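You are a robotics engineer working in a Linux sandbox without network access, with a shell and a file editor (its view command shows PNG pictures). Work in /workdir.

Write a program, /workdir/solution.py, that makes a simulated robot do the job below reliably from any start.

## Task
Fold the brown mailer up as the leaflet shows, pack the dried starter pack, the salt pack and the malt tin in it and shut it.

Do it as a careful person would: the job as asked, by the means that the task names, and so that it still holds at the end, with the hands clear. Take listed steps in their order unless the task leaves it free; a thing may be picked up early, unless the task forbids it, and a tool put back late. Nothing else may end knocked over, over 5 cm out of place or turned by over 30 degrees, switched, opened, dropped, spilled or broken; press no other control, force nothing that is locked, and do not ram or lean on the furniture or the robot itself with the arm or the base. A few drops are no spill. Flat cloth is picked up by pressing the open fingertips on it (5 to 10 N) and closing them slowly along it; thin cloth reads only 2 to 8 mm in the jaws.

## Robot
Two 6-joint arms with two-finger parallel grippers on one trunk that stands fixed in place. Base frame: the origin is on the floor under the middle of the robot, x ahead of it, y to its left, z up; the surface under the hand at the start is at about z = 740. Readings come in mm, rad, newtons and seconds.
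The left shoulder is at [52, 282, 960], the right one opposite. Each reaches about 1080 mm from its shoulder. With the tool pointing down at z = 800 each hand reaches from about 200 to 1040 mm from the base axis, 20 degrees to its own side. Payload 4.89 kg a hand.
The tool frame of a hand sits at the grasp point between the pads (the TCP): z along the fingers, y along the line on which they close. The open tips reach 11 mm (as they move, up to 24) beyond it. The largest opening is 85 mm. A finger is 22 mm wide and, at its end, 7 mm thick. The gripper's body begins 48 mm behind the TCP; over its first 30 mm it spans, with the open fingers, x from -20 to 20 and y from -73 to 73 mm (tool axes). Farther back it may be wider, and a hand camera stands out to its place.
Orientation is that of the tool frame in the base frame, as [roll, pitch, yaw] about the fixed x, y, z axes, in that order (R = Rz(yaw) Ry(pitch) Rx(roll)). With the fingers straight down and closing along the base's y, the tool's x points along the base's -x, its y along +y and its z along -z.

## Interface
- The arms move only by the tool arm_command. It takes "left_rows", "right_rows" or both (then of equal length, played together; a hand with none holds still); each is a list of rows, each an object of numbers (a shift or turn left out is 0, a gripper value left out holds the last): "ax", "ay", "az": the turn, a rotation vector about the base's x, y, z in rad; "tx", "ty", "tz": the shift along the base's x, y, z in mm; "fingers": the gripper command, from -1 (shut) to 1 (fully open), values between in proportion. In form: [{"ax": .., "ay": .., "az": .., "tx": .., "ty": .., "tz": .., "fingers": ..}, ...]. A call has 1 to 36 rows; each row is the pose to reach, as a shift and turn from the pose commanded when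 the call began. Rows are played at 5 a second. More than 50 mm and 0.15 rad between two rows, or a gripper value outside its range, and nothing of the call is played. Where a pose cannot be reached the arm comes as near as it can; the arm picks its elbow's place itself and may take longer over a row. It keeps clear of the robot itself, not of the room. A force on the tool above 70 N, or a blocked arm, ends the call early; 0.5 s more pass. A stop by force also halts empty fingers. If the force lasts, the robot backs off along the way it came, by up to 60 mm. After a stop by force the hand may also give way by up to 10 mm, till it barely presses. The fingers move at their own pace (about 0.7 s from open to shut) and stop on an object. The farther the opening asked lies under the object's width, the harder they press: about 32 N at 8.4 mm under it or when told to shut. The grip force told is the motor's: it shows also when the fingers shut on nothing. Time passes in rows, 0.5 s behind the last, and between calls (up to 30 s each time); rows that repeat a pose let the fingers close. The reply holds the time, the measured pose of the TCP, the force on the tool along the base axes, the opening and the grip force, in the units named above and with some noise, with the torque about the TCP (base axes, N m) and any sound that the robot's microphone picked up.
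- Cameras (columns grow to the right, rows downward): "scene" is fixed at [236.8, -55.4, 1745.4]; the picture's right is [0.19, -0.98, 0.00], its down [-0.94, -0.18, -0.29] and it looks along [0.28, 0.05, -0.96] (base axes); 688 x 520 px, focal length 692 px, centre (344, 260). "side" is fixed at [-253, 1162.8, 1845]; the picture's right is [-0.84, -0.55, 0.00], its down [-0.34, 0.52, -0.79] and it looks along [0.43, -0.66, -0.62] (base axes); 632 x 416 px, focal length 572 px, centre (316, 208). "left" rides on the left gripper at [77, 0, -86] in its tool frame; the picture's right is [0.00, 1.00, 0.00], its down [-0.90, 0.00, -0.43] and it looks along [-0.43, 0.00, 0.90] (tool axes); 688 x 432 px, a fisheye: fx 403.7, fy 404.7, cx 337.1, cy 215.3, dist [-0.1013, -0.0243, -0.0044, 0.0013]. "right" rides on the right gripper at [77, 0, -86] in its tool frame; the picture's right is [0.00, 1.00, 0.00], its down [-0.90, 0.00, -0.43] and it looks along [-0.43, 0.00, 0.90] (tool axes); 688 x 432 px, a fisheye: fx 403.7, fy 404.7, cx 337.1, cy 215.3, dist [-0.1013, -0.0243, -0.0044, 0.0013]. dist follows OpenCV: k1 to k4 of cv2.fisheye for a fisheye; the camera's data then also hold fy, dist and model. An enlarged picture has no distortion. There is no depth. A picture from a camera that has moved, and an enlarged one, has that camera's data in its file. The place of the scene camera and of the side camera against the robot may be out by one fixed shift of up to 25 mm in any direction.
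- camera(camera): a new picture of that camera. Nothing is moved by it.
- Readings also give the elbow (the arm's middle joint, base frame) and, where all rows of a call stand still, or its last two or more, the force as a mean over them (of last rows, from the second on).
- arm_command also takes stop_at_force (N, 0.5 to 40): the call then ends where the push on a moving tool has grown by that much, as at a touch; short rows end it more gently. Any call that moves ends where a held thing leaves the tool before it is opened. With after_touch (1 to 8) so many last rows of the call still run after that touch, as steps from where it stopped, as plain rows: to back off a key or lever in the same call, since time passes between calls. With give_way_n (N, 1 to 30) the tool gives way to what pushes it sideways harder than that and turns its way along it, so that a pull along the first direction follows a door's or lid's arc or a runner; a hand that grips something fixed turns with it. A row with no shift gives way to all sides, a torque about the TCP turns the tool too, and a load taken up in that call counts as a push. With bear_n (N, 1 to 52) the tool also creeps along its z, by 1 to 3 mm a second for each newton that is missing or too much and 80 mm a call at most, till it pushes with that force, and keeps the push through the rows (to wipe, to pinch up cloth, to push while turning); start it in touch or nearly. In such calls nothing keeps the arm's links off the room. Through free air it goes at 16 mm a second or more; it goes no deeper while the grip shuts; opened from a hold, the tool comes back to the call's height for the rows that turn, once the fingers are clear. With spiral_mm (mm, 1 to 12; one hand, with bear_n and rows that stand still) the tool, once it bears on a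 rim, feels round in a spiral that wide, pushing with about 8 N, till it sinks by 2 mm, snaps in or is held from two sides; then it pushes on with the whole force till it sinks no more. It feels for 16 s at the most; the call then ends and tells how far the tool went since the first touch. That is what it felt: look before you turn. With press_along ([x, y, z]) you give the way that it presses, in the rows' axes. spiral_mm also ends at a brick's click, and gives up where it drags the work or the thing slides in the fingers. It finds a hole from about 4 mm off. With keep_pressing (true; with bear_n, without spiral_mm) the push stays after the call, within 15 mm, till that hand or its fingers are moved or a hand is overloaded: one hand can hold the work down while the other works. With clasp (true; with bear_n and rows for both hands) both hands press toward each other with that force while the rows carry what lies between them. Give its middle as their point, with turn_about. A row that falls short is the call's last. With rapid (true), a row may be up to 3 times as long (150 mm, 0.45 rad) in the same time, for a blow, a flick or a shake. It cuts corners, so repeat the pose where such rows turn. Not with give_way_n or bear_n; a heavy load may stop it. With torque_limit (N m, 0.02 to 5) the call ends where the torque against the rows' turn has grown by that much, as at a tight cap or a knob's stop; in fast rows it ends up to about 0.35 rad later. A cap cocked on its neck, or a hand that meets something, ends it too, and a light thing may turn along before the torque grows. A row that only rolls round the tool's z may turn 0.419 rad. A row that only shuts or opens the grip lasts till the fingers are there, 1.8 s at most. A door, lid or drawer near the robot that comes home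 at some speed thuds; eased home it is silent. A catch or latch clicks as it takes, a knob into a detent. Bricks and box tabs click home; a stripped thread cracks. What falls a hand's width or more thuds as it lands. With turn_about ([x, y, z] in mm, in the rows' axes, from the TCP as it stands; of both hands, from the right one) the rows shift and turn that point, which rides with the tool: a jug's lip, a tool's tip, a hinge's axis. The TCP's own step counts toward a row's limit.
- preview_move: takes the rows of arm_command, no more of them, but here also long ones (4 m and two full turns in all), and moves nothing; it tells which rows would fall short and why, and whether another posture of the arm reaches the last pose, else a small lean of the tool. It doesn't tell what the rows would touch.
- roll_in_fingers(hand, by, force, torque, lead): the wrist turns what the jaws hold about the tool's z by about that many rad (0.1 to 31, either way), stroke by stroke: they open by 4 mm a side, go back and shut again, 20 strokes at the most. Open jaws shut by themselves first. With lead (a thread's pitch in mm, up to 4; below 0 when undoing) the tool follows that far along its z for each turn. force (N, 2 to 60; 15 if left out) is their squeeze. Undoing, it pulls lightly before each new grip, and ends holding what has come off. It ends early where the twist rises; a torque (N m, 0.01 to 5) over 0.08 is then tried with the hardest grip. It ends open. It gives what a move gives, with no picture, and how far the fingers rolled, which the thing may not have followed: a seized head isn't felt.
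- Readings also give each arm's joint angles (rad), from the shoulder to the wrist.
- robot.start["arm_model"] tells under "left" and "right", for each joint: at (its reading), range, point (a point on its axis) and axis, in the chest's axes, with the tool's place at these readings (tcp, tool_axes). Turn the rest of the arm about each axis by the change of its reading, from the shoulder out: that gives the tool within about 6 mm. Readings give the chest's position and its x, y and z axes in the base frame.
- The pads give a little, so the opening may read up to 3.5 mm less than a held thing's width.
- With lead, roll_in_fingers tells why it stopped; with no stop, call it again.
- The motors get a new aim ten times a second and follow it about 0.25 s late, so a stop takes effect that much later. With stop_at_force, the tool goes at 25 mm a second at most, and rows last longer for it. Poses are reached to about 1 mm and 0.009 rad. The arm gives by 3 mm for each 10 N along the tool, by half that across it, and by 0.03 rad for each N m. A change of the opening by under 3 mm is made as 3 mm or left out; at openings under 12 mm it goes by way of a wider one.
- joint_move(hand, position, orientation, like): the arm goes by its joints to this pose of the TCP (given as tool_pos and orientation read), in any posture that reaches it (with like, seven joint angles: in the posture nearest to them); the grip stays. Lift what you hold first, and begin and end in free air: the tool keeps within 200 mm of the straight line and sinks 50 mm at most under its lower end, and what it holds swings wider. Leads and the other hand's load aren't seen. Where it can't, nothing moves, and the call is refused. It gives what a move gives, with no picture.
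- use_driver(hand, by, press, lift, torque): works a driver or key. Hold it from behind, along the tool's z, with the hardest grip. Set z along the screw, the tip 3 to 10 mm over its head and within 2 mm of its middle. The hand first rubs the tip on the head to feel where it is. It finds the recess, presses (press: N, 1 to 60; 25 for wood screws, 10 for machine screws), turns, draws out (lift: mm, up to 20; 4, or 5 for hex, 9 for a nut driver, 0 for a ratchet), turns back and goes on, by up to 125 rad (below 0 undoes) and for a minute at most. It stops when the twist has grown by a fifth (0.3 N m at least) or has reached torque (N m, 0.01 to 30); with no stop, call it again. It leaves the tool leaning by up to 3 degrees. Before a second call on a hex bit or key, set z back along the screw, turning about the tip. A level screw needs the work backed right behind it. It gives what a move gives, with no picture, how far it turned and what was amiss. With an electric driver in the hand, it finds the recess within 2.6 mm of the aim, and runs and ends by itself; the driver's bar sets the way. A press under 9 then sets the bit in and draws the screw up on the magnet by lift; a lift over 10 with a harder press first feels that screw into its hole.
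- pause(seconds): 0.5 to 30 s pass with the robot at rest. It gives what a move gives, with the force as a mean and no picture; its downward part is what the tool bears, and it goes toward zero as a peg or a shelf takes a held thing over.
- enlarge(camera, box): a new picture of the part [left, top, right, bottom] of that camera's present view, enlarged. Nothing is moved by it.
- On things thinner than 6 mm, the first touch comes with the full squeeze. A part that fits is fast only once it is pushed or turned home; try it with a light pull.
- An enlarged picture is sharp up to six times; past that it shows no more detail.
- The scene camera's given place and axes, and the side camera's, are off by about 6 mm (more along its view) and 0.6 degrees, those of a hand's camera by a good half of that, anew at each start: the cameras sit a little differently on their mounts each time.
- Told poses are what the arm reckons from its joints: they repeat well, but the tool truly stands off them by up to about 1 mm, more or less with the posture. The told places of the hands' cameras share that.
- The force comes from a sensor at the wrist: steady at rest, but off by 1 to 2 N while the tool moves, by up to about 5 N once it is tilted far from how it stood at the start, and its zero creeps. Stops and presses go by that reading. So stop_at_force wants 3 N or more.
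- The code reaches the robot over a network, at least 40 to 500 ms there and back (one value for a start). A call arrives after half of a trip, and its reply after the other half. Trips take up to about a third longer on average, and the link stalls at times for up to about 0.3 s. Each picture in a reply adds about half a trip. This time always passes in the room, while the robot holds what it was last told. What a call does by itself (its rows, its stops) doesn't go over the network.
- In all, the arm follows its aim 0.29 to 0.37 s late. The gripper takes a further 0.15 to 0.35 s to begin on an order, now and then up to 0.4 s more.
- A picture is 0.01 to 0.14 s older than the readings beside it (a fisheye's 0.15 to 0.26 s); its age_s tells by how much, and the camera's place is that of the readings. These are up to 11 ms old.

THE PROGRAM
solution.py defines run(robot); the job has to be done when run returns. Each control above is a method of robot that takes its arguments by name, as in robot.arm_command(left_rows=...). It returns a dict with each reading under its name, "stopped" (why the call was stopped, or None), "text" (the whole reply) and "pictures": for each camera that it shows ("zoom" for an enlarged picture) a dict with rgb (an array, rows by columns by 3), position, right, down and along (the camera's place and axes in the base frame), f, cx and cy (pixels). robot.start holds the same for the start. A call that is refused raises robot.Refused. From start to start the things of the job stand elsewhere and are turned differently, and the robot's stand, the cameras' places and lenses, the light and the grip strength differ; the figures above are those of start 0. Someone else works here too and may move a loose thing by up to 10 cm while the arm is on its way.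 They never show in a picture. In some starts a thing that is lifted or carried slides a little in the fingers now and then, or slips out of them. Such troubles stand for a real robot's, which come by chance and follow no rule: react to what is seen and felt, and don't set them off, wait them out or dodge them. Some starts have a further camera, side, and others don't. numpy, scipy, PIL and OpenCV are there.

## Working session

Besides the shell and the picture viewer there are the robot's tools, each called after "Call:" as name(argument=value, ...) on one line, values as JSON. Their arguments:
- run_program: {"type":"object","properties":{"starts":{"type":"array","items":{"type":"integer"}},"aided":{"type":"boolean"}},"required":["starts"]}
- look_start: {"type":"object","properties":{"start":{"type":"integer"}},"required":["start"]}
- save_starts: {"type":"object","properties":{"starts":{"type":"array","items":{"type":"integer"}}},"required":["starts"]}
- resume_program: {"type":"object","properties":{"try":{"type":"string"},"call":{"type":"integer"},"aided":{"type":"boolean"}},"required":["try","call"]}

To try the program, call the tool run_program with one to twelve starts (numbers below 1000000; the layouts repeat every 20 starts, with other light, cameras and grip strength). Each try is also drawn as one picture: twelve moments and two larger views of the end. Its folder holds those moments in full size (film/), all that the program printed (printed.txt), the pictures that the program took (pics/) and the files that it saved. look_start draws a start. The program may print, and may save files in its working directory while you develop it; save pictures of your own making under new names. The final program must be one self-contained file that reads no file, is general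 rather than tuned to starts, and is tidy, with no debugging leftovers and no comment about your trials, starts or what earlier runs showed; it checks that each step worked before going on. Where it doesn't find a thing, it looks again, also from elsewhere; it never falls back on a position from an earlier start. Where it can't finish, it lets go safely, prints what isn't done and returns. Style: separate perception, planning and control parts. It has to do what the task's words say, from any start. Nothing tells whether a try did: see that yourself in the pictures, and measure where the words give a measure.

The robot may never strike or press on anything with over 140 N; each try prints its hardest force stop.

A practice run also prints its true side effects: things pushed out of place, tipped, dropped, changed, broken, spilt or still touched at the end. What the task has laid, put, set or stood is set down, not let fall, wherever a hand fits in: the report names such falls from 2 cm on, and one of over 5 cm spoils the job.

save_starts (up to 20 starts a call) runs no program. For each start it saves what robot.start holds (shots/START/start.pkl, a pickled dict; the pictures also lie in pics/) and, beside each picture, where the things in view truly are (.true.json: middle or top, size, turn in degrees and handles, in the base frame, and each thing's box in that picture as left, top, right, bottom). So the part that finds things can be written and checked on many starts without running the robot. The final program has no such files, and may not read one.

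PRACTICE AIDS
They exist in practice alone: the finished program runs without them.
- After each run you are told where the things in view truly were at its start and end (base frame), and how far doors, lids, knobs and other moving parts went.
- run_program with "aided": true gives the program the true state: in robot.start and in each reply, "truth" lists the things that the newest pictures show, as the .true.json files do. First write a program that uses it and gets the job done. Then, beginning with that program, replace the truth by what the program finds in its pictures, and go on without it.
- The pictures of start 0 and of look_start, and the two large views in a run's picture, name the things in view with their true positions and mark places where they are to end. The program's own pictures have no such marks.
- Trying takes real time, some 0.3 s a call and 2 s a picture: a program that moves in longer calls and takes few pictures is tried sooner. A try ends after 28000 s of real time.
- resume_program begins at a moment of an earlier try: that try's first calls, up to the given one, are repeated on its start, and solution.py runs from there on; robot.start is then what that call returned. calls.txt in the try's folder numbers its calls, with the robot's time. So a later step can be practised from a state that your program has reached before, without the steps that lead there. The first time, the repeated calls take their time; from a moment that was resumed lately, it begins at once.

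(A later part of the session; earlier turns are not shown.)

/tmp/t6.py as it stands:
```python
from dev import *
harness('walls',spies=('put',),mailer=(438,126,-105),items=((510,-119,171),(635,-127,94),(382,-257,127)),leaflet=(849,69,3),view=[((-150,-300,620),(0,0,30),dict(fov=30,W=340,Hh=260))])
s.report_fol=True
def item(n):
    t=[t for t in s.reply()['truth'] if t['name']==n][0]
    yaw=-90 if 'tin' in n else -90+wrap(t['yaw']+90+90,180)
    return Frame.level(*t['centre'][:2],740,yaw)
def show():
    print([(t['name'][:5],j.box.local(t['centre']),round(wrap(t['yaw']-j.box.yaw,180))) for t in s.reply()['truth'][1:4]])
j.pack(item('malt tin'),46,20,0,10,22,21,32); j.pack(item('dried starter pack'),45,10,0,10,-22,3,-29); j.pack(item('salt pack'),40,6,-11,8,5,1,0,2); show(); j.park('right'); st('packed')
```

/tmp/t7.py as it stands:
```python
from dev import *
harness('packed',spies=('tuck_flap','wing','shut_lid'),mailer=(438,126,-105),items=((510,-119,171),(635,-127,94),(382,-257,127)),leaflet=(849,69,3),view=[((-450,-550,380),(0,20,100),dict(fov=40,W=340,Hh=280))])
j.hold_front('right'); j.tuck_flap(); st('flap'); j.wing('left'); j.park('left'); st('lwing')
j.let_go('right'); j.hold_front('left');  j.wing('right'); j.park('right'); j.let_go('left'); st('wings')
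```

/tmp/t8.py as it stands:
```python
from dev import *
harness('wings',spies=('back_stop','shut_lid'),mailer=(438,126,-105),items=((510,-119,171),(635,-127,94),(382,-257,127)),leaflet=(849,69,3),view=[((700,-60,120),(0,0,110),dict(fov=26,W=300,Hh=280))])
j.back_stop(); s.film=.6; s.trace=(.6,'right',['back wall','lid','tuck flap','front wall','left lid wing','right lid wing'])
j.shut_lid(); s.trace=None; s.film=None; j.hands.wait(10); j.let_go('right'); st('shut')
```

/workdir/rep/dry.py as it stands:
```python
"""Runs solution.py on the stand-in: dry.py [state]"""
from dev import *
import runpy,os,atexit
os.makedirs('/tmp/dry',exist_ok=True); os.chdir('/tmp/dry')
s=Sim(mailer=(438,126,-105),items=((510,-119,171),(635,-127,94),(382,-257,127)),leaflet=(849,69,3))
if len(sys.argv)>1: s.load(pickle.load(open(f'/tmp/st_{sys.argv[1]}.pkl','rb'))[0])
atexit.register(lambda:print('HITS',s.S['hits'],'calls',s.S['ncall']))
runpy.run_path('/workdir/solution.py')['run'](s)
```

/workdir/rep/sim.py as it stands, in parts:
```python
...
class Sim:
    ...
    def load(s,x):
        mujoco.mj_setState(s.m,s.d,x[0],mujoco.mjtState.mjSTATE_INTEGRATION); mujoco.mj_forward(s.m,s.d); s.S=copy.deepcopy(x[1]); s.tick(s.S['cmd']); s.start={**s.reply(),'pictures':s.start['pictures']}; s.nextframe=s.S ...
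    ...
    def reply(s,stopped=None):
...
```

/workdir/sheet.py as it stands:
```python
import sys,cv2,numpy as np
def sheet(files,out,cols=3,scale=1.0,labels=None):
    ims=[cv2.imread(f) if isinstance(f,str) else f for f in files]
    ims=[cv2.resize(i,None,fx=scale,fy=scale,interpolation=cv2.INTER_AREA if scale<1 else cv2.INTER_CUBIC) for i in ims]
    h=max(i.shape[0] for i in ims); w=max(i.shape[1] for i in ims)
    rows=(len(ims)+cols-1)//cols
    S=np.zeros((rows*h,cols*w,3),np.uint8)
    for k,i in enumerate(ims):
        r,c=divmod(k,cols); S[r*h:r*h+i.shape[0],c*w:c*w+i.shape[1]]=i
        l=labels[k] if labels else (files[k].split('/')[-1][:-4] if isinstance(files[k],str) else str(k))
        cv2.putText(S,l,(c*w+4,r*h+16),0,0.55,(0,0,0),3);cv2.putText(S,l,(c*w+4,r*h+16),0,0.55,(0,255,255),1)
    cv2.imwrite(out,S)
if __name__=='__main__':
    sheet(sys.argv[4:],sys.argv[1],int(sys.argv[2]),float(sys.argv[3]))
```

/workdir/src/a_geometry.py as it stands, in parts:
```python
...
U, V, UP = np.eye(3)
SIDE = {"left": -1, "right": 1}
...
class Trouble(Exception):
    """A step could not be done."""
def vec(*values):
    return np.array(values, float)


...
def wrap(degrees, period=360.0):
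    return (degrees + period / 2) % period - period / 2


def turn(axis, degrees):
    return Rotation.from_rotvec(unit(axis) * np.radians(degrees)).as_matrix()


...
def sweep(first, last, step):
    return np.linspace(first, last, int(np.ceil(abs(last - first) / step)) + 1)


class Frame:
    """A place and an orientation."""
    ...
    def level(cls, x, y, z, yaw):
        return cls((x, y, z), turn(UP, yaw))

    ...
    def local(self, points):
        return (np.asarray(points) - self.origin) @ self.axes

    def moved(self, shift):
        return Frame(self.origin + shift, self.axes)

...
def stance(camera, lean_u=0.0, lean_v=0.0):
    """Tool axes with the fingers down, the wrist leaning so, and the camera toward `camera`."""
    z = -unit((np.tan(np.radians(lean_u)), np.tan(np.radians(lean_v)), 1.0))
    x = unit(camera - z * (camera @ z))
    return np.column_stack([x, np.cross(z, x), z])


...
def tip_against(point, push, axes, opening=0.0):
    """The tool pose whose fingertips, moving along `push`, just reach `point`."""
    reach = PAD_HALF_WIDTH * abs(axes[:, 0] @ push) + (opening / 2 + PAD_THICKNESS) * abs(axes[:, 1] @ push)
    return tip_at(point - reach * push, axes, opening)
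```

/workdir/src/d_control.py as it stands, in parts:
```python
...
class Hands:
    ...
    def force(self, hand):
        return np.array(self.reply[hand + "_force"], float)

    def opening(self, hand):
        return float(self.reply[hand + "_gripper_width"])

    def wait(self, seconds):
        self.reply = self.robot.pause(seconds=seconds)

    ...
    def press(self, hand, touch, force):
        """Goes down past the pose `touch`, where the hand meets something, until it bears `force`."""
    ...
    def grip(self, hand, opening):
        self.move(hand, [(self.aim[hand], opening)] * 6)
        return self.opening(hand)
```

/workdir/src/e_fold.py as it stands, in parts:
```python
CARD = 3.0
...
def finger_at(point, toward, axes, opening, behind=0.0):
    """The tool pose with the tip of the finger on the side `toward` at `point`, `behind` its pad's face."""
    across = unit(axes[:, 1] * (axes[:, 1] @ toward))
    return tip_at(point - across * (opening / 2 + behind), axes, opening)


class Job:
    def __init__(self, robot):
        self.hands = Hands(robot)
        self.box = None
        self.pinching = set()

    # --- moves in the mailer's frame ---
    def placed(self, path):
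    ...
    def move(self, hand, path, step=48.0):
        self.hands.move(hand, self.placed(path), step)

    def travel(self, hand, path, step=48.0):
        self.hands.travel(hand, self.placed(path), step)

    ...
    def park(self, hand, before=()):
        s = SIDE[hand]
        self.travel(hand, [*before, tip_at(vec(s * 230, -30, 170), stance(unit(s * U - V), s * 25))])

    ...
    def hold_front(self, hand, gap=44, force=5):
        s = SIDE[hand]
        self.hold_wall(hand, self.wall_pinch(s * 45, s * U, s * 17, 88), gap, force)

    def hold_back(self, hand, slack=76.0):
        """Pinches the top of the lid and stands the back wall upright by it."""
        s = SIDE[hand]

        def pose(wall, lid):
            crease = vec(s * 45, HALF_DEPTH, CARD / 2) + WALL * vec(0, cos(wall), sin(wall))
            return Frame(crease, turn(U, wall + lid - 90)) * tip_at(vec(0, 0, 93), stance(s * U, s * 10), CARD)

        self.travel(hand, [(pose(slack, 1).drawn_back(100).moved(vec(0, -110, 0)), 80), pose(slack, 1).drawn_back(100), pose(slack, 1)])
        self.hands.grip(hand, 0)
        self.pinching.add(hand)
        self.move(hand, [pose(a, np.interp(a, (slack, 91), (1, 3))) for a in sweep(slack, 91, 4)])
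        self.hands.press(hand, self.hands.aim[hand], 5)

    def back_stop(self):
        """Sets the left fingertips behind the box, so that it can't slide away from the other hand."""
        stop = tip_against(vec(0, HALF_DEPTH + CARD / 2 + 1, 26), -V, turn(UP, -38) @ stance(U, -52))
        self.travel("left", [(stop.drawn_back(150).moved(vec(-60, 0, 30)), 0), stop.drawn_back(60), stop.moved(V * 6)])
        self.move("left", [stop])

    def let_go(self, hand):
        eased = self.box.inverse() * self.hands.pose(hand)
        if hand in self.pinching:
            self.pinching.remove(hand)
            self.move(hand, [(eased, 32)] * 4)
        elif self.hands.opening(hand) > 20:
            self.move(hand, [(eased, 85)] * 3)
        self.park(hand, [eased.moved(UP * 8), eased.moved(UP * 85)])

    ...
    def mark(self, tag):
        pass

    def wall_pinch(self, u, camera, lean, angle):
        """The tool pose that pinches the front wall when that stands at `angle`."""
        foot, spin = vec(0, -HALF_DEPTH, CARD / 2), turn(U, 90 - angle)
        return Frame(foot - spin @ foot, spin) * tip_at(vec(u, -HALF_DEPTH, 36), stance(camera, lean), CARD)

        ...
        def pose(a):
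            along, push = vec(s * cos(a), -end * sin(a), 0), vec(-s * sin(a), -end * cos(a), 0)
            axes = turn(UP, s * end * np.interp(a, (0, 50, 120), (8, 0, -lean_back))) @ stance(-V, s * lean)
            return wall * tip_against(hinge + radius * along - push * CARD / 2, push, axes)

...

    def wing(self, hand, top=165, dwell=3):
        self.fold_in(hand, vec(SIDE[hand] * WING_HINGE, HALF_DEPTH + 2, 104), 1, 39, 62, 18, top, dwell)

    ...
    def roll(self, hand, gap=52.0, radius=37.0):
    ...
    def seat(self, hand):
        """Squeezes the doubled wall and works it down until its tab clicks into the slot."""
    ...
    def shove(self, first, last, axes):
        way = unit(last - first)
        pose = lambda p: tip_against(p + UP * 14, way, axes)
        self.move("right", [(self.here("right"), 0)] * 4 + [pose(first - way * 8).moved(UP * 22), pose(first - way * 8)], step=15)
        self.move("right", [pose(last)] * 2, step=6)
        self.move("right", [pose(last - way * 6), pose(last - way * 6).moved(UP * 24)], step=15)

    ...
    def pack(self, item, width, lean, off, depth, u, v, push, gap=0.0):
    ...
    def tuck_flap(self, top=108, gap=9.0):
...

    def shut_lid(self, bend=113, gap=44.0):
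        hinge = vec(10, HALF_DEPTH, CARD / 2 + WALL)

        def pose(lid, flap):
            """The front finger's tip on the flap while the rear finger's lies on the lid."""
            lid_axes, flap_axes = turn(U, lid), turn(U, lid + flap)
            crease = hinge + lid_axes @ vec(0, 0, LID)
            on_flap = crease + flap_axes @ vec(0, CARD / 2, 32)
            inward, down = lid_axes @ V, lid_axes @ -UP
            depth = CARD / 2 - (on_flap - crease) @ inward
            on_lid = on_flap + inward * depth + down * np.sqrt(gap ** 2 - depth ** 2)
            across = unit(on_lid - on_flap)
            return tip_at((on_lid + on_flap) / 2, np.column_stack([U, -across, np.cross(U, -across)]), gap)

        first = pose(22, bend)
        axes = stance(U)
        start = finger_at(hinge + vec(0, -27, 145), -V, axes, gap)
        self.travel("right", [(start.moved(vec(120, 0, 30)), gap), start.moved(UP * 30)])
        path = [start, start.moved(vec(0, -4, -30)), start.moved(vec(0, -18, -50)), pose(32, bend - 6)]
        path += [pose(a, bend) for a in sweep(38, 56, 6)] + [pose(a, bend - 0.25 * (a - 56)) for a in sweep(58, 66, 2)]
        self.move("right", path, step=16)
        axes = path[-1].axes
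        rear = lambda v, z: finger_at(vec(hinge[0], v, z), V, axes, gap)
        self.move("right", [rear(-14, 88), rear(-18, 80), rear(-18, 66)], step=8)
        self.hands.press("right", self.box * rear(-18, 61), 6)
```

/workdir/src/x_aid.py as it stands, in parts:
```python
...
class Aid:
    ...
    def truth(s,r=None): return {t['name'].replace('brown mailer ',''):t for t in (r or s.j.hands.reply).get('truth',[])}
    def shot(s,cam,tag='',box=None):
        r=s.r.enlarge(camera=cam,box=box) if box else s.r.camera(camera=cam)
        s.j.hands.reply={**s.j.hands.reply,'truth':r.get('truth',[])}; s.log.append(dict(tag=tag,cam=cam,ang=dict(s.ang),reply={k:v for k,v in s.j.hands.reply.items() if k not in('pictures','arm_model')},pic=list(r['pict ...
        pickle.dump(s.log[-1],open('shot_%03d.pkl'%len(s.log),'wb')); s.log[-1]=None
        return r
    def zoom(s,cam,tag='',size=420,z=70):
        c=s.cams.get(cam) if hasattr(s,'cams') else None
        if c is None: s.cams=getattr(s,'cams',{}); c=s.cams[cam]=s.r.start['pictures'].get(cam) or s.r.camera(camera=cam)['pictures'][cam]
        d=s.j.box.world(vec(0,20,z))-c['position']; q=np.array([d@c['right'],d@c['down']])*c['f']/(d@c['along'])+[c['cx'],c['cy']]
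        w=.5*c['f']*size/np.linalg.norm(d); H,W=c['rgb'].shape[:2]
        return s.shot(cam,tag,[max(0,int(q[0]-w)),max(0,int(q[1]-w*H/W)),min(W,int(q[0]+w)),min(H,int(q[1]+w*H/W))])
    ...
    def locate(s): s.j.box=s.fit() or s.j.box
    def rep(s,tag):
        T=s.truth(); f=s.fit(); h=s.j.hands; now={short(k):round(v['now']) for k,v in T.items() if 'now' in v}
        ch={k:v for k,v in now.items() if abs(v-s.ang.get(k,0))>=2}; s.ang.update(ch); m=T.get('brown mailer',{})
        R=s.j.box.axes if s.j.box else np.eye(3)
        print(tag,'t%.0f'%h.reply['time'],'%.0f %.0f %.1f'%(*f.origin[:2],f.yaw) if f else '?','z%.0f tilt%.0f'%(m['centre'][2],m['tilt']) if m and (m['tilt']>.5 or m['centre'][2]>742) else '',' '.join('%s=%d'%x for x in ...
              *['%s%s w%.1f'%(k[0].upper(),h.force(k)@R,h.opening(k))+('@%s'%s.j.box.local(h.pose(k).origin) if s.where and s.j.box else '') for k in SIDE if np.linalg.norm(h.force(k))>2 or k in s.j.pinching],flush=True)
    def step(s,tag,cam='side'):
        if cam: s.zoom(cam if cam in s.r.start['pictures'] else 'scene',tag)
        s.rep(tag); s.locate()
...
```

View /workdir/view/a.png

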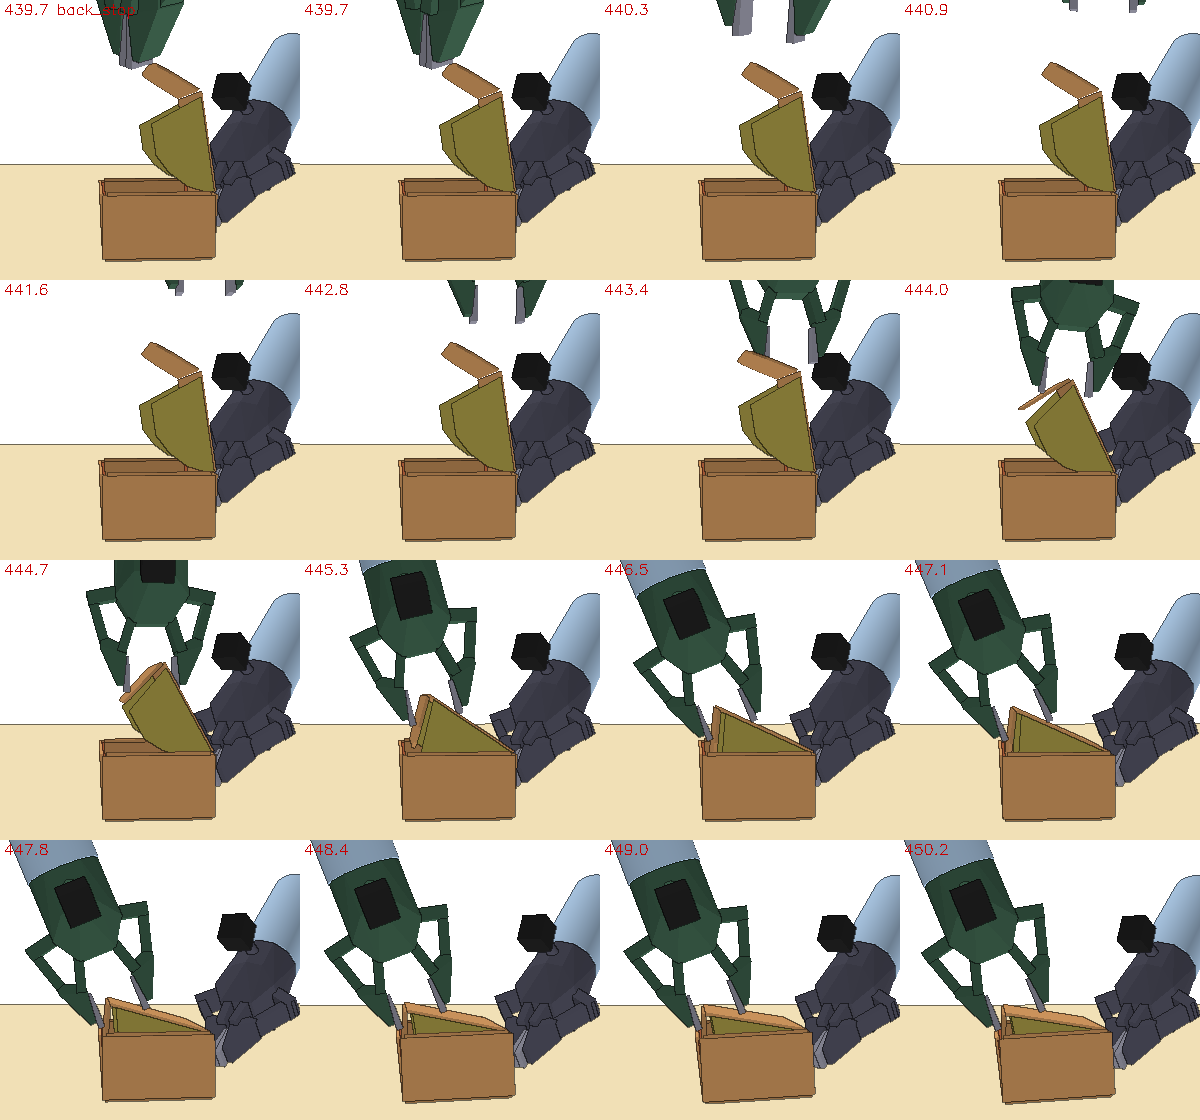

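```bash
cd /workdir; python3 - <<'E'
p='src/e_fold.py'; s=open(p).read()
s=s.replace("        self.pinching = set()\n","        self.pinching = set()\n        self.way_out = {}\n")
s=s.replace('''    def hold_back(self''','''    def hold_under_flap(self, hand):
        """Pinches the front wall from the front, as the folded flap and wing bar the way from above."""
        pinch, way = self.wall_pinch(SIDE[hand] * 24, SIDE[hand] * U, 0, 87), [UP * 36, vec(0, -55, 40), vec(SIDE[hand] * 90, -70, 90)]
        self.travel(hand, [(pinch.moved(shift), 30) for shift in way[::-1]] + [pinch])
        self.hands.grip(hand, 0)
        self.pinching.add(hand)
        self.way_out[hand] = way
        self.hands.press(hand, self.hands.aim[hand], 5)

    def hold_back(self''')
s=s.replace("self.park(hand, [eased.moved(UP * 8), eased.moved(UP * 85)])","self.park(hand, [eased.moved(shift) for shift in self.way_out.pop(hand, (UP * 8, UP * 85))])")
s=s.replace("def wing(self, hand, top=165, dwell=3)","def wing(self, hand, top=172, dwell=5)")
a=s.index("        axes = path[-1].axes\n        rear")
s=s[:a]+'''        self.mark('flap in')
        on_lid = lambda lid, lean, opening: (finger_at(hinge + turn(U, lid) @ vec(0, CARD / 2, 74), V, stance(U, 0, lean), opening), opening)
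        self.move("right", [on_lid(66, -18, 58)] * 2 + [on_lid(66, -12, 72)] * 3 + [on_lid(a, -8, 72) for a in sweep(70, top, 4)], step=8)
        self.hands.wait(dwell)
        self.park("right", [on_lid(a, -8, 72) for a in (88, 80, 60)] + [on_lid(60, -8, 72)[0].moved(UP * 40)])
'''
s=s.replace("def shut_lid(self, bend=113, gap=44.0)","def shut_lid(self, bend=113, gap=44.0, top=94, dwell=10)")
s=s.replace("""        self.move("left", [stop])
""","""        self.move("left", [stop])
        self.way_out["left"] = [V * 8, -stop.axes[:, 2] * 90 + V * 8]
""")
open(p,'w').write(s)
E
sed -i "s/j.hold_front('left');  j.wing/j.hold_under_flap('left');  j.wing/" /tmp/t7.py
./r /tmp/t7.py 2>&1 | sed "s/'[lr][bfowi][ewt]': [0-9]*,\? \?//g;s/np.int64//g" | cut -c1-300
sed -i "s/j.hands.wait(10); j.let_go('right')/j.let_go('left')/;s/s.trace=(.6/s.trace=(.8/" /tmp/t8.py
./r /tmp/t8.py 2>&1 | sed "s/'[lr][bfowi][ewt]': [0-9]*,\? \?//g;s/np.int64//g" | cut -c1-300 | uniq -f1
```

```text
  tuck_flap t=394 [424.2 275.8 741.5] -90.8 0.0 {'fw': 88, 'bw': 87, 'lid': 6, 'tf': 51, } F [-0.  0.  0.] [ 0.2 -0.   0.6] max 10 {('left spr', 'left lid wing'): 388.0}
flap t=394 [424.2 275.8 741.5] -90.8 0.0 {'fw': 88, 'bw': 87, 'lid': 6, 'tf': 51, } F [-0.  0.  0.] [ 0.2 -0.   0.6] max 0 
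  wing t=408 [424.4 274.7 741.6] -91.0 0.1 {'fw': 88, 'bw': 86, 'lid': 6, 'tf': 51, 'llw': 88, } F [ 0. -0.  0.] [ 0.3 -0.4 -0.3] max 8 
lwing t=410 [424.3 274.6 741.6] -90.9 0.1 {'fw': 88, 'bw': 86, 'lid': 6, 'tf': 51, 'llw': 88, } F [0. 0. 0.] [ 0.2 -0.3 -0.4] max 1 
  wing t=434 [424.6 275.8 741.5] -90.6 0.0 {'fw': 87, 'bw': 86, 'lid': 6, 'tf': 51, 'llw': 88, 'rlw': 88, } F [0.5 0.5 0.8] [0. 0. 0.] max 8 {('left palm', 'tuck flap'): 423.8}
wings t=441 [424.5 275.8 741.5] -90.6 0.0 {'fw': 87, 'bw': 87, 'lid': 6, 'tf': 51, 'llw': 88, 'rlw': 88, } F [0. 0. 0.] [0. 0. 0.] max 1 
  back_stop t=446 [422.  275.6 741.5] -90.3 0.0 {'fw': 87, 'bw': 87, 'lid': 6, 'tf': 51, 'llw': 88, 'rlw': 88, } F [0.9 0.1 0.3] [0. 0. 0.] max 1 
   446.1 [87, 6, 51, 87, 88, 88] F [0. 0. 0.] tilt 0.0
   447.7 [87, 6, 51, 87, 88, 88] F [-0.  0.  0.] tilt 0.0
   450.1 [87, 11, 88, 87, 88, 88] F [ 0.3 -0.9  3.2] tilt 0.0
   450.9 [87, 39, 108, 87, 88, 88] F [ 0.3 -3.   7.1] tilt 0.0
   451.7 [87, 61, 107, 87, 88, 88] F [ 0.4 -3.5  4.5] tilt 0.0
   452.5 [87, 68, 107, 87, 88, 88] F [ 0.3 -1.9  1.8] tilt 0.0
   453.3 [89, 66, 106, 87, 88, 88] F [ 0.2 -0.4  2. ] tilt 0.0
   454.1 [91, 62, 102, 86, 88, 88] F [-0.2  2.3  3.5] tilt 0.0
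   454.9 [89, 68, 99, 86, 88, 88] F [-0.1  0.1  4.7] tilt 0.0
   455.7 [89, 83, 94, 86, 88, 89] F [-0.  -0.3 16.4] tilt 0.0
   456.5 [89, 94, 85, 86, 89, 89] F [-0.  -1.1  5. ] tilt 0.0
   457.3 [89, 94, 85, 86, 89, 89] F [-0.  -0.7  5. ] tilt 0.0
   458.1 [89, 94, 85, 86, 89, 89] F [-0.  -0.5  5. ] tilt 0.0
   459.7 [89, 94, 85, 87, 89, 89] F [-0.  -0.4  5. ] tilt 0.0
   462.9 [89, 94, 85, 87, 89, 89] F [ 0.  -0.4  5. ] tilt 0.0
   466.9 [89, 94, 85, 87, 89, 89] F [-0.  0.  0.] tilt 0.0
   467.7 [89, 93, 86, 87, 89, 89] F [-0.  0.  0.] tilt 0.0
   468.5 [90, 93, 86, 87, 89, 89] F [0. 0. 0.] tilt 0.0
  shut_lid t=469 [413.4 275.3 741.5] -90.6 0.0 {'fw': 87, 'bw': 90, 'lid': 93, 'tf': 86, 'llw': 89, 'rlw': 89, } F [0. 0. 0.] [ 0. -0.  0.] max 36 {('arms', 2, 7, 10): 452.2}
shut t=473 [413.4 275.3 741.5] -90.6 0.0 {'fw': 87, 'bw': 90, 'lid': 92, 'tf': 87, 'llw': 89, 'rlw': 89, } F [-0. -0.  0.] [-0. -0.  0.] max 0 
```

```bash
cd /workdir; python3 - <<'E'
p='src/e_fold.py'; s=open(p).read()
s=s.replace("pose = lambda p: tip_against(p + UP * 14, way, axes)","pose = lambda p: tip_against(p + UP * 15, way, axes)")
s=s.replace("HALF_DEPTH + CARD / 2 + 1, 26)","HALF_DEPTH + CARD / 2 + 3.5, 26)")
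a=s.index("        on_lid = lambda lid, lean"); b=s.index("        self.hands.wait(dwell)\n        self.park(\"right\", [on_lid")
s=s[:a]+'''        on_lid = lambda lid, lean, opening: (finger_at(hinge + turn(U, lid) @ vec(0, CARD / 2, 58), V, stance(U, 0, lean), opening), opening)
        self.move("right", [on_lid(66.5, *each) for each in zip(np.linspace(-21, -6, 9), np.linspace(48, 80, 9))] + [on_lid(66.5, -6, 80)] * 2)
        self.mark('opened')
        self.move("right", [on_lid(a, -6, 80) for a in sweep(70, top, 3)])
        self.mark('down')
'''+s[b:]
s=s.replace('''self.park("right", [on_lid(a, -8, 72) for a in (88, 80, 60)] + [on_lid(60, -8, 72)[0].moved(UP * 40)])''','''self.park("right", [(on_lid(top, -6, 80)[0].moved(UP * z), 85) for z in (3, 8, 70)])''')
open(p,'w').write(s)
E
sed -i "s/45,10,0,10,-22,3,-29/45,7,0,10,-22,-3,-27/;s/40,6,-11,8,5,1,0,2/40,6,-11,8,6,1,0,2/" /tmp/t6.py
./r /tmp/t6.py 2>&1 | sed 's/{.fw[^}]*}//' | cut -c1-300 | tail -4; ./r /tmp/t7.py >/dev/null
./r /tmp/t8.py 2>&1 | sed "s/'[lr][bfowi][ewt]': [0-9]*,\? \?//g;s/np.int64//g" | cut -c1-300 | uniq -f1 | sed -n '4,14p;$p'
cat > exp/e7.py <<'E'
def trial(robot,j,a,v):
    a.shot('left'); a.locate(); a.rep('start'); j.pinching={'left'}
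    j.let_go('left'); j.hold_back('left'); a.shot('right')
    j.roll('right'); j.seat('right'); a.rep('seated')
    j.let_go('left'); a.step('swap'); j.roll('left'); j.seat('left'); a.rep('seated')
    j.let_go('left'); j.let_go('right'); a.step('walls'); a.zoom('scene','walls',300)
    def item(n):
        a.shot('scene',n); t=a.truth()[n]
        return Frame.level(*t['centre'][:2],740,-90 if 'tin' in n else -90+wrap(t['yaw']+180,180))
    def show():
        print([(n[:5],j.box.local(t['centre']),round(wrap(t['yaw']-j.box.yaw,180))) for n,t in a.truth().items() if n[-4:] in('pack',' tin')])
    f=j.put
    def put(*x): print('  held',j.hands.opening('right'),j.hands.reply['right_gripper_force']); a.shot('right','held'); f(*x); a.shot('right','put'); show()
    j.put=put
    j.pack(item('malt tin'),46,20,0,10,22,21,32); j.pack(item('dried starter pack'),45,7,0,10,-22,-3,-27); j.pack(item('salt pack'),40,6,-11,8,6,1,0,2)
    j.park('right'); a.zoom('scene','packed',300); show(); a.step('packed')
    j.hold_front('right'); j.tuck_flap(); a.step('flap'); j.wing('left'); j.park('left'); a.step('lwing')
    j.let_go('right'); j.hold_under_flap('left'); j.wing('right'); j.park('right'); j.let_go('left'); a.step('wings'); a.zoom('scene','wings',300)
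    j.back_stop(); a.step('stop'); j.shut_lid(); j.let_go('left'); a.step('shut'); j.hands.wait(20); a.zoom('scene','shut',300); a.rep('end')
E
./mk exp/e7.py; ./r rep/dry.py rside 2>&1 | tail -4 | cut -c1-400
```

```text
  put t=343 [424.  275.8 741.5] -90.7 0.0  F [ 0. -0.  0.] [-0. -0.  0.] max 5 {('right fol', 'malt tin'): 322.3}
  put t=369 [424.  275.8 741.5] -90.7 0.0  F [-0. -0.  0.] [-0.  0.  0.] max 0 {('right fol', 'dried starter pack'): 365.1}
[('dried', array([-49. ,  -2.7,  11.5]), 90), ('salt ', array([ 6. ,  1.1, 11.5]), -90), ('malt ', array([54.3, 24.6, 11.5]), 48)]
packed t=373 [424.  275.8 741.5] -90.7 0.0  F [-0. -0.  0.] [-0. -0.  0.] max 0 
   449.9 [87, 11, 87, 87, 88, 88] F [ 0.  -0.8  3. ] tilt 0.0
   450.7 [87, 41, 102, 87, 88, 88] F [ 0.1 -4.1 10.4] tilt 0.2
   451.5 [87, 62, 102, 87, 88, 88] F [ 0.2 -5.   5. ] tilt 0.3
   452.3 [87, 70, 101, 87, 88, 88] F [ 0.2 -3.3  1.9] tilt 0.0
   453.1 [87, 71, 99, 87, 88, 88] F [ 0.1 -3.9  4.1] tilt 0.0
   453.9 [87, 70, 97, 86, 88, 88] F [0.1 1.7 4.4] tilt 0.0
   454.7 [88, 69, 97, 86, 88, 88] F [0.1 2.1 4.3] tilt 0.0
   455.5 [87, 68, 97, 86, 88, 88] F [0.  1.4 4.3] tilt 0.0
   456.3 [88, 74, 96, 86, 88, 88] F [0.  0.5 4.4] tilt 0.0
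   457.1 [88, 86, 91, 86, 89, 89] F [ 0.  -0.2  3.2] tilt 0.0
   457.9 [88, 95, 83, 86, 89, 89] F [ 0.  -0.4  2.5] tilt 0.0
shut t=475 [424.7 276.1 741.5] -90.5 0.0 {'fw': 87, 'bw': 89, 'lid': 94, 'tf': 85, 'llw': 89, 'rlw': 89, } F [-0. -0.  0.] [0. 0. 0.] max 0 
shut t475 425 276 -90.5  bw=89 tf=85
  wait t495 425 276 -90.5  lid=91 tf=87
end t495 425 276 -90.5  
HITS {('left spr', 'tuck flap'): 269.0, ('left spr', 'left lid wing'): 387.7, ('left palm', 'tuck flap'): 423.4, ('arms', 2, 7, 10): 451.9, ('arms', 2, 7, 20): 452.8} calls 170
```

```bash
cd /workdir; sed -i "s/HALF_DEPTH + CARD \/ 2 + 3.5, 26)/HALF_DEPTH + CARD \/ 2 + 2, 26)/;s/bend=113/bend=117/" src/e_fold.py; ./mk exp/e7.py; ./r rep/dry.py rside 2>&1 | tail -9 | cut -c1-200
```

```text
stop t446 423 276 -90.4  
  flap in t453 423 276 -90.3  lid=70 tf=105 L[-0.   2.1 -0.1] w-0.0 R[ 0.1 -3.2  2. ] w44.5
  opened t456 424 276 -90.3  fw=86 bw=89 lid=67 tf=99 R[0.  1.1 4. ] w80.2
  down t458 424 276 -90.3  lid=94 tf=85 R[ 0.  -0.4  2.5] w80.0
  wait t468 424 276 -90.3  lwt=90 R[ 0.  -0.3  2.5] w80.0
shut t475 424 276 -90.3  lid=92 tf=87
  wait t495 424 276 -90.3  lid=90 tf=89
end t495 424 276 -90.3  
HITS {('left spr', 'tuck flap'): 269.0, ('left spr', 'left lid wing'): 387.7, ('left palm', 'tuck flap'): 423.4, ('arms', 2, 7, 20): 451.9} calls 170
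```

Call:
resume_program(try="016_start15", call=103, aided=true)

```text
start 15: the program ran to its end; ended at 621 s after 128 calls; force stops 0; side effects: none; picture: runs/022_start15/film.png
truly, at the start (base frame, mm): brown mailer middle [438.0, 126.0, 741.0], turned -105.0 degrees; dried starter pack middle [510.0, -119.0, 748.0], turned 171.0 degrees; brown mailer inside top [442.0, 125.0, 743.0], turned -105.0 degrees; salt pack middle [635.0, -127.0, 748.0], turned 94.0 degrees; malt tin middle [382.0, -257.0, 748.0], turned 127.0 degrees; lid disc middle [590.0, -360.0, 750.0], turned -90.0 degrees; raisin jar middle [525.0, -490.0, 799.0], turned -90.0 degrees; jar seal middle [495.0, -350.0, 745.0], turned -90.0 degrees; stoneware weight middle [405.0, -360.0, 752.0], turned -90.0 degrees; leaflet middle [804.0, -490.0, 873.0], turned -90.0 degrees; brown mailer left lid wing middle [622.0, 183.0, 741.0], turned to 0.0 degrees (shut 90.0, open 0.0); bored bung middle [405.0, -445.0, 749.0], turned -90.0 degrees; brown mailer lid middle [595.0, 83.0, 741.0], turned to -0.0 degrees (shut 90.0, open 0.0); brown mailer left back ear middle [546.0, 213.0, 741.0], turned to 0.0 degrees (shut 90.0, open 0.0); brown mailer back wall middle [517.0, 104.0, 741.0], turned to -0.0 degrees (shut 90.0, open 0.0); brown mailer tuck flap middle [669.0, 62.0, 741.0], turned to -0.0 degrees (shut 90.0, open 0.0)
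truly, at the end (base frame, mm): brown mailer middle [421.0, 279.0, 741.0], turned -91.0 degrees; dried starter pack middle [418.0, 37.0, 748.0], turned 178.0 degrees; brown mailer inside top [425.0, 279.0, 743.0], turned -91.0 degrees; salt pack middle [419.0, 272.0, 751.0], turned 179.0 degrees; malt tin middle [438.0, 225.0, 751.0], turned 130.0 degrees; brown mailer left wall top middle [422.0, 369.0, 802.0], turned to 90.4 degrees (shut 90.0, open 0.0); brown mailer right wall top middle [420.0, 189.0, 803.0], turned to 87.0 degrees (shut 90.0, open 0.0); brown mailer right lid wing middle [416.0, 200.0, 814.0], turned to 96.0 degrees (shut 90.0, open 0.0); brown mailer left lid wing middle [418.0, 359.0, 814.0], turned to 96.6 degrees (shut 90.0, open 0.0); brown mailer left outer wall middle [422.0, 373.0, 772.0], turned to 89.6 degrees (shut 90.0, open 0.0); brown mailer right outer wall middle [419.0, 186.0, 772.0], turned to 89.6 degrees (shut 90.0, open 0.0); brown mailer left front ear middle [393.0, 370.0, 770.0], turned to 89.5 degrees (shut 90.0, open 0.0); brown mailer right front ear middle [391.0, 190.0, 770.0], turned to 89.5 degrees (shut 90.0, open 0.0); brown mailer left inner wall middle [422.0, 366.0, 773.0], turned to 88.9 degrees (shut 90.0, open 0.0); brown mailer right inner wall middle [420.0, 193.0, 773.0], turned to 92.3 degrees (shut 90.0, open 0.0); brown mailer left back ear middle [450.0, 369.0, 770.0], turned to 89.5 degrees (shut 90.0, open 0.0)
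truly, parts that move: brown mailer left lid wing turns from 90 (shut) to 0 (open) degrees: 0 at the start, -1.4 to 164.6 on the way, 96.6 at the end; brown mailer lid turns from 90 (shut) to 0 (open) degrees: -0 at the start, -2.7 to 85.9 on the way, 52.7 at the end; brown mailer left back ear turns from 90 (shut) to 0 (open) degrees: 0 at the start, 0 to 89.8 on the way, 89.5 at the end; brown mailer back wall turns from 90 (shut) to 0 (open) degrees: -0 at the start, -0 to 91.3 on the way, 91.2 at the end; brown mailer tuck flap turns from 90 (shut) to 0 (open) degrees: -0 at the start, -0 to 105.6 on the way, 48.7 at the end; brown mailer left front ear turns from 90 (shut) to 0 (open) degrees: 88.2 at the start, 88.2 to 89.8 on the way, 89.5 at the end; brown mailer front wall turns from 90 (shut) to 0 (open) degrees: 88 at the start, 85.3 to 90.9 on the way, 90.9 at the end; brown mailer left outer wall turns from 90 (shut) to 0 (open) degrees: 44.2 at the start, 44.2 to 90.3 on the way, 89.6 at the end
[ 2.6 -0.3  0.1] w9.5
    > t331.3 heard: click
  pushed t331 420 282 -91.1  rwt=92 riw=89 fw=88 L[-3.7 -0.4  6.2] w3.1 R[ 6.2 -5.5 36.6] w9.5
  loose t336 420 281 -91.1  riw=91 rwt=89 L[-1.1 -0.5  8. ] w2.8 R[-0.4 -0.3 -0.3] w25.5
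seated t339 420 280 -91.1   L[-0.6 -0.2  7.6] w2.8 R[-1.6  0.3 -0.5] w9.5
swap t344 419 280 -90.9 z744 tilt0 lid=1 R[-1.2 -0.5 -0.6] w9.5
  rolled t357 420 280 -90.9 z743 tilt0 lwt=99 low=90 liw=52 lfe=90 lbe=90 L[ 2.8 -0.4  1.6] w52.4 R[-2.8 -1.  -1.2] w9.5
  squeezed t360 420 280 -90.9 z742 tilt1 lwt=70 liw=110 L[ 0.8 -1.3  9. ] w9.2 R[-0.1 -0.4 -1.7] w9.5
    > t362.7 heard: click
  pushed t363 420 280 -90.9 z742 tilt1 liw=86 lwt=94 L[ 0.8 -6.1 38.4] w9.5 R[-1.7  0.5 -1.6] w9.5
  loose t368 419 280 -90.9 z743 tilt0 lwt=92 L[-1.1 -0.1 -0.2] w25.5 R[-0.7 -0.5 -0.2] w9.5
seated t370 420 280 -90.9 z743 tilt0 liw=88 L[-0.8  0.1 -0.7] w9.5 R[ 0.2 -0.8 -0.1] w9.5
walls t380 420 280 -90.9  rwt=87
  held 45.9 18.9
[('dried', array([397.5,  96.8,   8. ]), 82), ('salt ', array([403.4, 221.9,   8. ]), 5), ('malt ', array([22.7, 19.6, 11. ]), 42)]
  held 44.5 18.6
    > t425.4 stopped in row 9 (right hand): the held thing left the tool; the commanded pose is now the measured one
[('dried', array([243. ,   2.2,   8. ]), 89), ('salt ', array([403.4, 221.9,   8. ]), 5), ('malt ', array([51.7, 19.1, 11. ]), 42)]
  held 40.0 19.3
[('dried', array([243. ,   2.2,   8. ]), 89), ('salt ', array([ 7. , -0.7, 11. ]), 90), ('malt ', array([51.7, 19.1, 11. ]), 42)]
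[('dried', array([243. ,   2.2,   8. ]), 89), ('salt ', array([ 7. , -0.7, 11. ]), 90), ('malt ', array([51.7, 19.1, 11. ]), 42)]
packed t474 420 280 -90.9  
flap t502 418 280 -91.2 z742 tilt1  R[ 0.1 -0.3  6. ] w2.8
  wait t515 419 279 -91.7  llw=164 lid=-3 R[-1.   1.1  4. ] w3.1
lwing t520 419 280 -91.1  lid=-1 R[-0.7 -0.3  6.2] w2.8
  wait t547 419 280 -91.0  rlw=166 lid=-3 lwt=90 L[-0.1 -0.2  5.8] w3.1 R[-2.5 -2.9  1.6] w0.0
wings t558 419 280 -91.2  llw=97 rlw=98
stop t565 419 280 -90.8  lid=-1 L[-0.8  1.7  1.1] w0.0
  flap in t574 423 279 -90.9  tf=106 lid=57 fw=90 R[ 1.6  2.3 11.6] w47.6
  opened t578 420 279 -90.8  tf=59 lid=62 R[-1.4  0.8  2.2] w80.4
  down t580 420 279 -90.8  tf=49 lid=86 rlw=96 R[1.1 1.5 9.6] w81.5
  wait t591 420 279 -90.8   L[-1.4  1.5  0.6] w0.0 R[0.5 0.9 9.2] w81.5
shut t599 421 279 -90.9   R[-1.6 -1.3  0.6] w85.1
  wait t620 421 279 -90.9   L[-0.1  0.2 -2.4] w0.0 R[-1.6 -1.2  0.9] w85.1
end t620 421 279 -90.9   L[-0.1  0.2 -2.4] w0.0 R[-1.6 -1.2  0.9] w85.1
```

```bash
cd /workdir; head -8 runs/022_start15/printed.txt | cut -c1-160; ls runs/022_start15/ runs/022_start15/pics | tr '\n' ' '; python3 - <<'E'
import pickle,glob,cv2,numpy as np
ims=[]
for f in sorted(glob.glob('/workdir/runs/022_start15/shot_*.pkl')):
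    s=pickle.load(open(f,'rb')); T={t['name']:t for t in s['reply']['truth']}
    print(f[-7:-4],s['tag'],s['cam'],{k[13:]:t['now'] for k,t in T.items() if k[13:] in('lid','tuck flap','left lid wing','right lid wing','back wall','front wall')})
E
```

```text
start t289 420 280 -90.8  lfe=88 fw=88 low=44 lbe=87 bw=72 rfe=89 L[-0.5 -0.9  6.6] w2.8
  rolled t319 419 281 -90.9  rwt=98 row=90 riw=53 rbe=90 rlw=-2 lid=4 fw=86 bw=90 L[-1.5  0.8  7.7] w2.8 R[-1.7  0.2  2. ] w52.9
  squeezed t329 420 282 -91.3  rwt=70 riw=110 L[-3.  -0.4  7.4] w3.1 R[ 2.6 -0.3  0.1] w9.5
    > t331.3 heard: click
  pushed t331 420 282 -91.1  rwt=92 riw=89 fw=88 L[-3.7 -0.4  6.2] w3.1 R[ 6.2 -5.5 36.6] w9.5
  loose t336 420 281 -91.1  riw=91 rwt=89 L[-1.1 -0.5  8. ] w2.8 R[-0.4 -0.3 -0.3] w25.5
seated t339 420 280 -91.1   L[-0.6 -0.2  7.6] w2.8 R[-1.6  0.3 -0.5] w9.5
swap t344 419 280 -90.9 z744 tilt0 lid=1 R[-1.2 -0.5 -0.6] w9.5
runs/022_start15/: calls.txt film film.png pics printed.txt shot_001.pkl shot_002.pkl shot_003.pkl shot_004.pkl shot_005.pkl shot_006.pkl shot_007.pkl shot_008.pkl shot_009.pkl shot_010.pkl shot_011.pkl shot_012.pkl shot_013.pkl shot_014.pkl shot_015.pkl shot_016.pkl shot_017.pkl shot_018.pkl shot_019.pkl shot_020.pkl shot_021.pkl shot_022.pkl shot_023.pkl solution.py  runs/022_start15/pics: 133_zoom.json 133_zoom.png 134_left.json 134_left.png 143_right.json 143_right.png 157_scene.json 157_scene.png 158_zoom.json 158_zoom.png 171_zoom.json 171_zoom.png 172_zoom.json 172_zoom.png 173_scene.json 173_scene.png 178_right.json 178_right.png 185_right.json 185_right.png 190_scene.json 190_scene.png 195_right.json 195_right.png 202_right.json 202_right.png 208_scene.json 208_scene.png 213_right.json 213_right.png 219_right.json 219_right.png 223_zoom.json 223_zoom.png 224_zoom.json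 224_zoom.png 235_zoom.json 235_zoom.png 241_zoom.json 241_zoom.png 257_zoom.json 257_zoom.png 258_zoom.json 258_zoom.png 261_zoom.json 261_zoom.png 270_zoom.json 270_zoom.png 272_zoom.json 272_zoom.png 001  left {'front wall': 88.0, 'back wall': 71.7, 'lid': 0.7, 'left lid wing': 0.1}
002  right {'tuck flap': 0.9, 'lid': 2.8, 'left lid wing': 0.1, 'back wall': 90.6, 'right lid wing': 0.7}
003 swap scene {'right lid wing': -1.4, 'front wall': 88.5, 'back wall': 90.8, 'lid': 1.3, 'left lid wing': 0.1}
004 walls scene {'left lid wing': 0.1, 'right lid wing': -1.4}
005 walls scene {'left lid wing': 0.1, 'right lid wing': -1.4}
006 malt tin scene {'left lid wing': 0.1, 'right lid wing': -1.4}
007 held right {'left lid wing': 0.1, 'tuck flap': 0.5}
008 put right {'back wall': 90.6, 'lid': 1.2, 'front wall': 89.3, 'right lid wing': -1.4}
009 dried starter pack scene {'right lid wing': -1.4, 'left lid wing': 0.1, 'lid': 1.2}
010 held right {'left lid wing': 0.1, 'tuck flap': 0.5, 'lid': 1.2}
011 put right {'front wall': 89.3, 'back wall': 90.6, 'lid': 1.2, 'left lid wing': 0.1}
012 salt pack scene {'right lid wing': -1.4, 'left lid wing': 0.1, 'lid': 1.2, 'front wall': 89.3, 'tuck flap': 0.5}
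013 held right {'left lid wing': 0.1, 'tuck flap': 0.5, 'lid': 1.2}
014 put right {'front wall': 89.3, 'back wall': 90.6, 'lid': 1.2}
015 packed scene {'right lid wing': -1.4, 'left lid wing': 0.1}
016 packed scene {'right lid wing': -1.4, 'left lid wing': 0.1}
017 flap scene {'front wall': 89.2, 'left lid wing': -1.3, 'back wall': 90.6, 'lid': -0.2, 'right lid wing': -1.4}
018 lwing scene {'front wall': 88.5, 'back wall': 89.2, 'lid': -1.4, 'right lid wing': -1.3}
019 wings scene {'left lid wing': 96.7, 'right lid wing': 97.9}
020 wings scene {'left lid wing': 96.7, 'right lid wing': 97.9}
021 stop scene {'back wall': 89.4, 'lid': -0.8, 'left lid wing': 96.6, 'right lid wing': 97.9, 'front wall': 89.1}
022 shut scene {'right lid wing': 96.0, 'left lid wing': 96.6}
023 shut scene {'right lid wing': 96.0, 'left lid wing': 96.6}
```

```bash
cd /workdir; P=runs/022_start15/pics; python3 sheet.py view/a.png 3 0.66 $P/223_zoom.png $P/219_right.png $P/258_zoom.png $P/261_zoom.png $P/272_zoom.png $P/195_right.png; sed -n '186,200p;258,272p' runs/022_start15/calls.txt | tr '\n' ';'
```

```text
186 474.2 s enlarge;187 474.9 s enlarge;188 477.9 s arm_command;189 480.9 s arm_command;190 482.3 s arm_command;191 483.5 s arm_command;192 488.5 s arm_command;193 491.1 s arm_command;194 497.2 s arm_command;195 500.0 s arm_command;196 501.6 s arm_command;197 502.0 s enlarge;198 505.0 s arm_command;199 509.0 s arm_command;200 514.9 s pause;
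```

View /workdir/view/a.png

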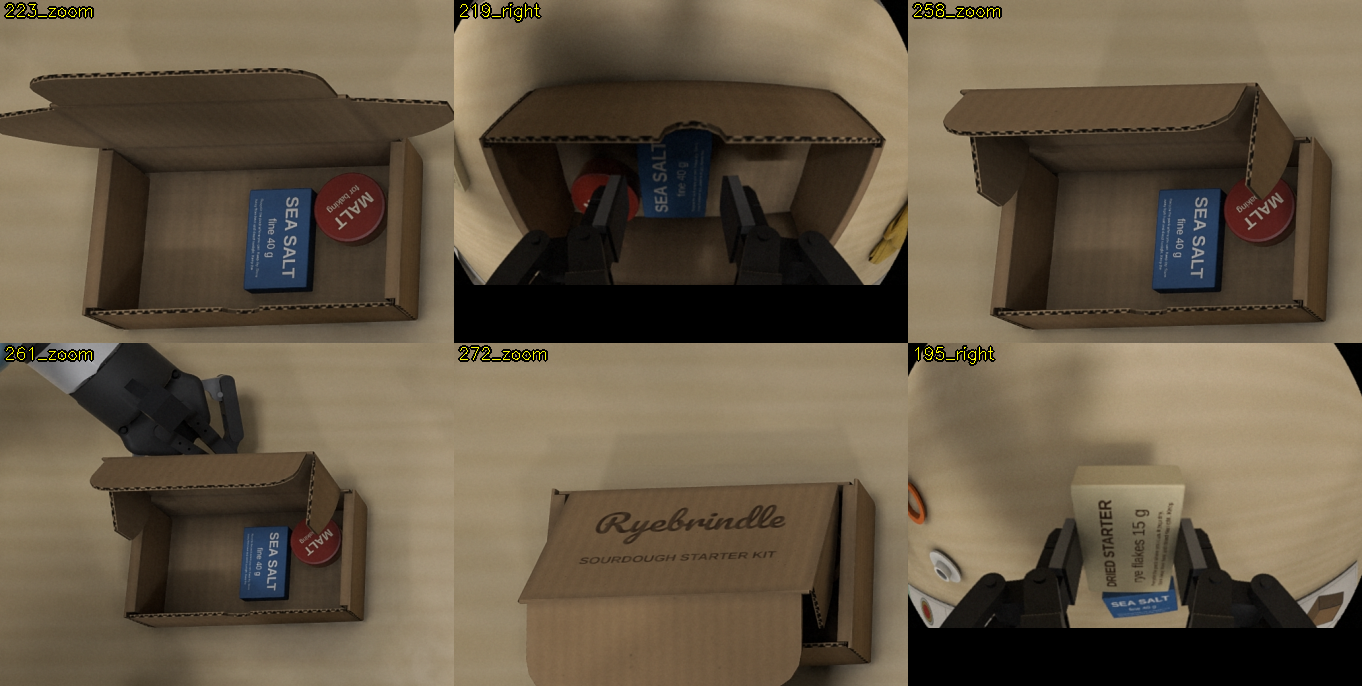

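```bash
cd /workdir; python3 - <<'E'
p='src/e_fold.py'; s=open(p).read()
s=s.replace("HALF_DEPTH + CARD / 2 + 2, 26)","HALF_DEPTH + CARD / 2 - 2, 26)")
s=s.replace("def wing(self, hand, top=172, dwell=5)","def wing(self, hand, top=165, dwell=3)")
a=s.index("        first = pose(22, bend)"); b=s.index("        self.mark('flap in')")
s=s[:a]+'''        start = finger_at(hinge + vec(0, -27, 145), -V, stance(U), gap)
        self.travel("right", [(start.moved(vec(120, 0, 30)), gap), start.moved(UP * 30)])
        free = self.hands.force("right")[2]
        self.move("right", [start, start.moved(vec(0, -4, -30)), start.moved(vec(0, -18, -50)), pose(32, 108), pose(40, 114)], step=12)
        for bend in (117, 125, 133):
            self.move("right", [pose(46, bend), pose(51, bend)], step=8)
            self.mark('bent')
            self.move("right", [pose(a, bend - 0.3 * (a - 56)) for a in sweep(54, 66, 2)] + [pose(66, bend - 3)] * 2)
            if self.hands.force("right")[2] - free < 7:
                break
            self.mark('jam')
        else:
            raise Trouble("the flap did not go in")
'''+s[b:]
s=s.replace("def shut_lid(self, bend=117, gap","def shut_lid(self, gap")
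open(p,'w').write(s)
E
cat > exp/e8.py <<'E'
def trial(robot,j,a,v):
    a.shot('left'); a.locate(); a.rep('start')
    def step(t): a.zoom('scene',t,420); a.shot('left',t); a.shot('right',t); a.rep(t); a.locate()
    step('packed')
    j.hold_front('right'); j.tuck_flap(); j.wing('left',165,2); j.park('left'); step('lwing')
    j.let_go('right'); j.hold_under_flap('left'); j.wing('right',160,3); j.park('right'); j.let_go('left'); step('wings')
    j.back_stop(); a.step('stop'); a.shot('right'); j.shut_lid(); j.let_go('left'); step('shut'); j.hands.wait(25); a.zoom('scene','shut',300); a.rep('end')
E
./mk exp/e8.py; ./r rep/dry.py packed 2>&1 | tail -12 | cut -c1-200
```

```text
start t373 424 276 -90.7  fw=87 bw=87 lid=6 lbe=89 lfe=89 low=89 lwt=89 liw=90 rbe=89 rfe=89 row=89 rwt=87 riw=92
packed t373 424 276 -90.7  
  wait t402 425 274 -91.7 z742 tilt0 lid=1 tf=51 llw=152 L[-2.4 -1.3 -0. ] w-0.0 R[2.2 0.9 0.8] w2.6
lwing t406 424 275 -90.9  lid=6 llw=83 R[ 0.3  0.2 -0.4] w2.6
  wait t425 425 277 -89.9  lid=1 rlw=148 L[-1.9  1.   1.5] w2.6 R[ 2.  -1.3  0.6] w-0.0
wings t435 425 276 -90.6  lid=6 rlw=82
stop t440 419 276 -89.9  
  bent t448 415 276 -89.9  fw=89 bw=91 lid=27 tf=118 lwt=100 liw=80 rwt=100 riw=81 R[ 0.1 29.2 56.9] w48.2
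TROUBLE the right hand was stopped: force
trouble t449 408 276 -89.9  lid=25 tf=125 lwt=96 liw=84 rwt=95 riw=85 R[-0.   5.   8.5] w45.4
HITS {('left spr', 'left lid wing'): 387.8, ('left palm', 'tuck flap'): 420.0} calls 168
```

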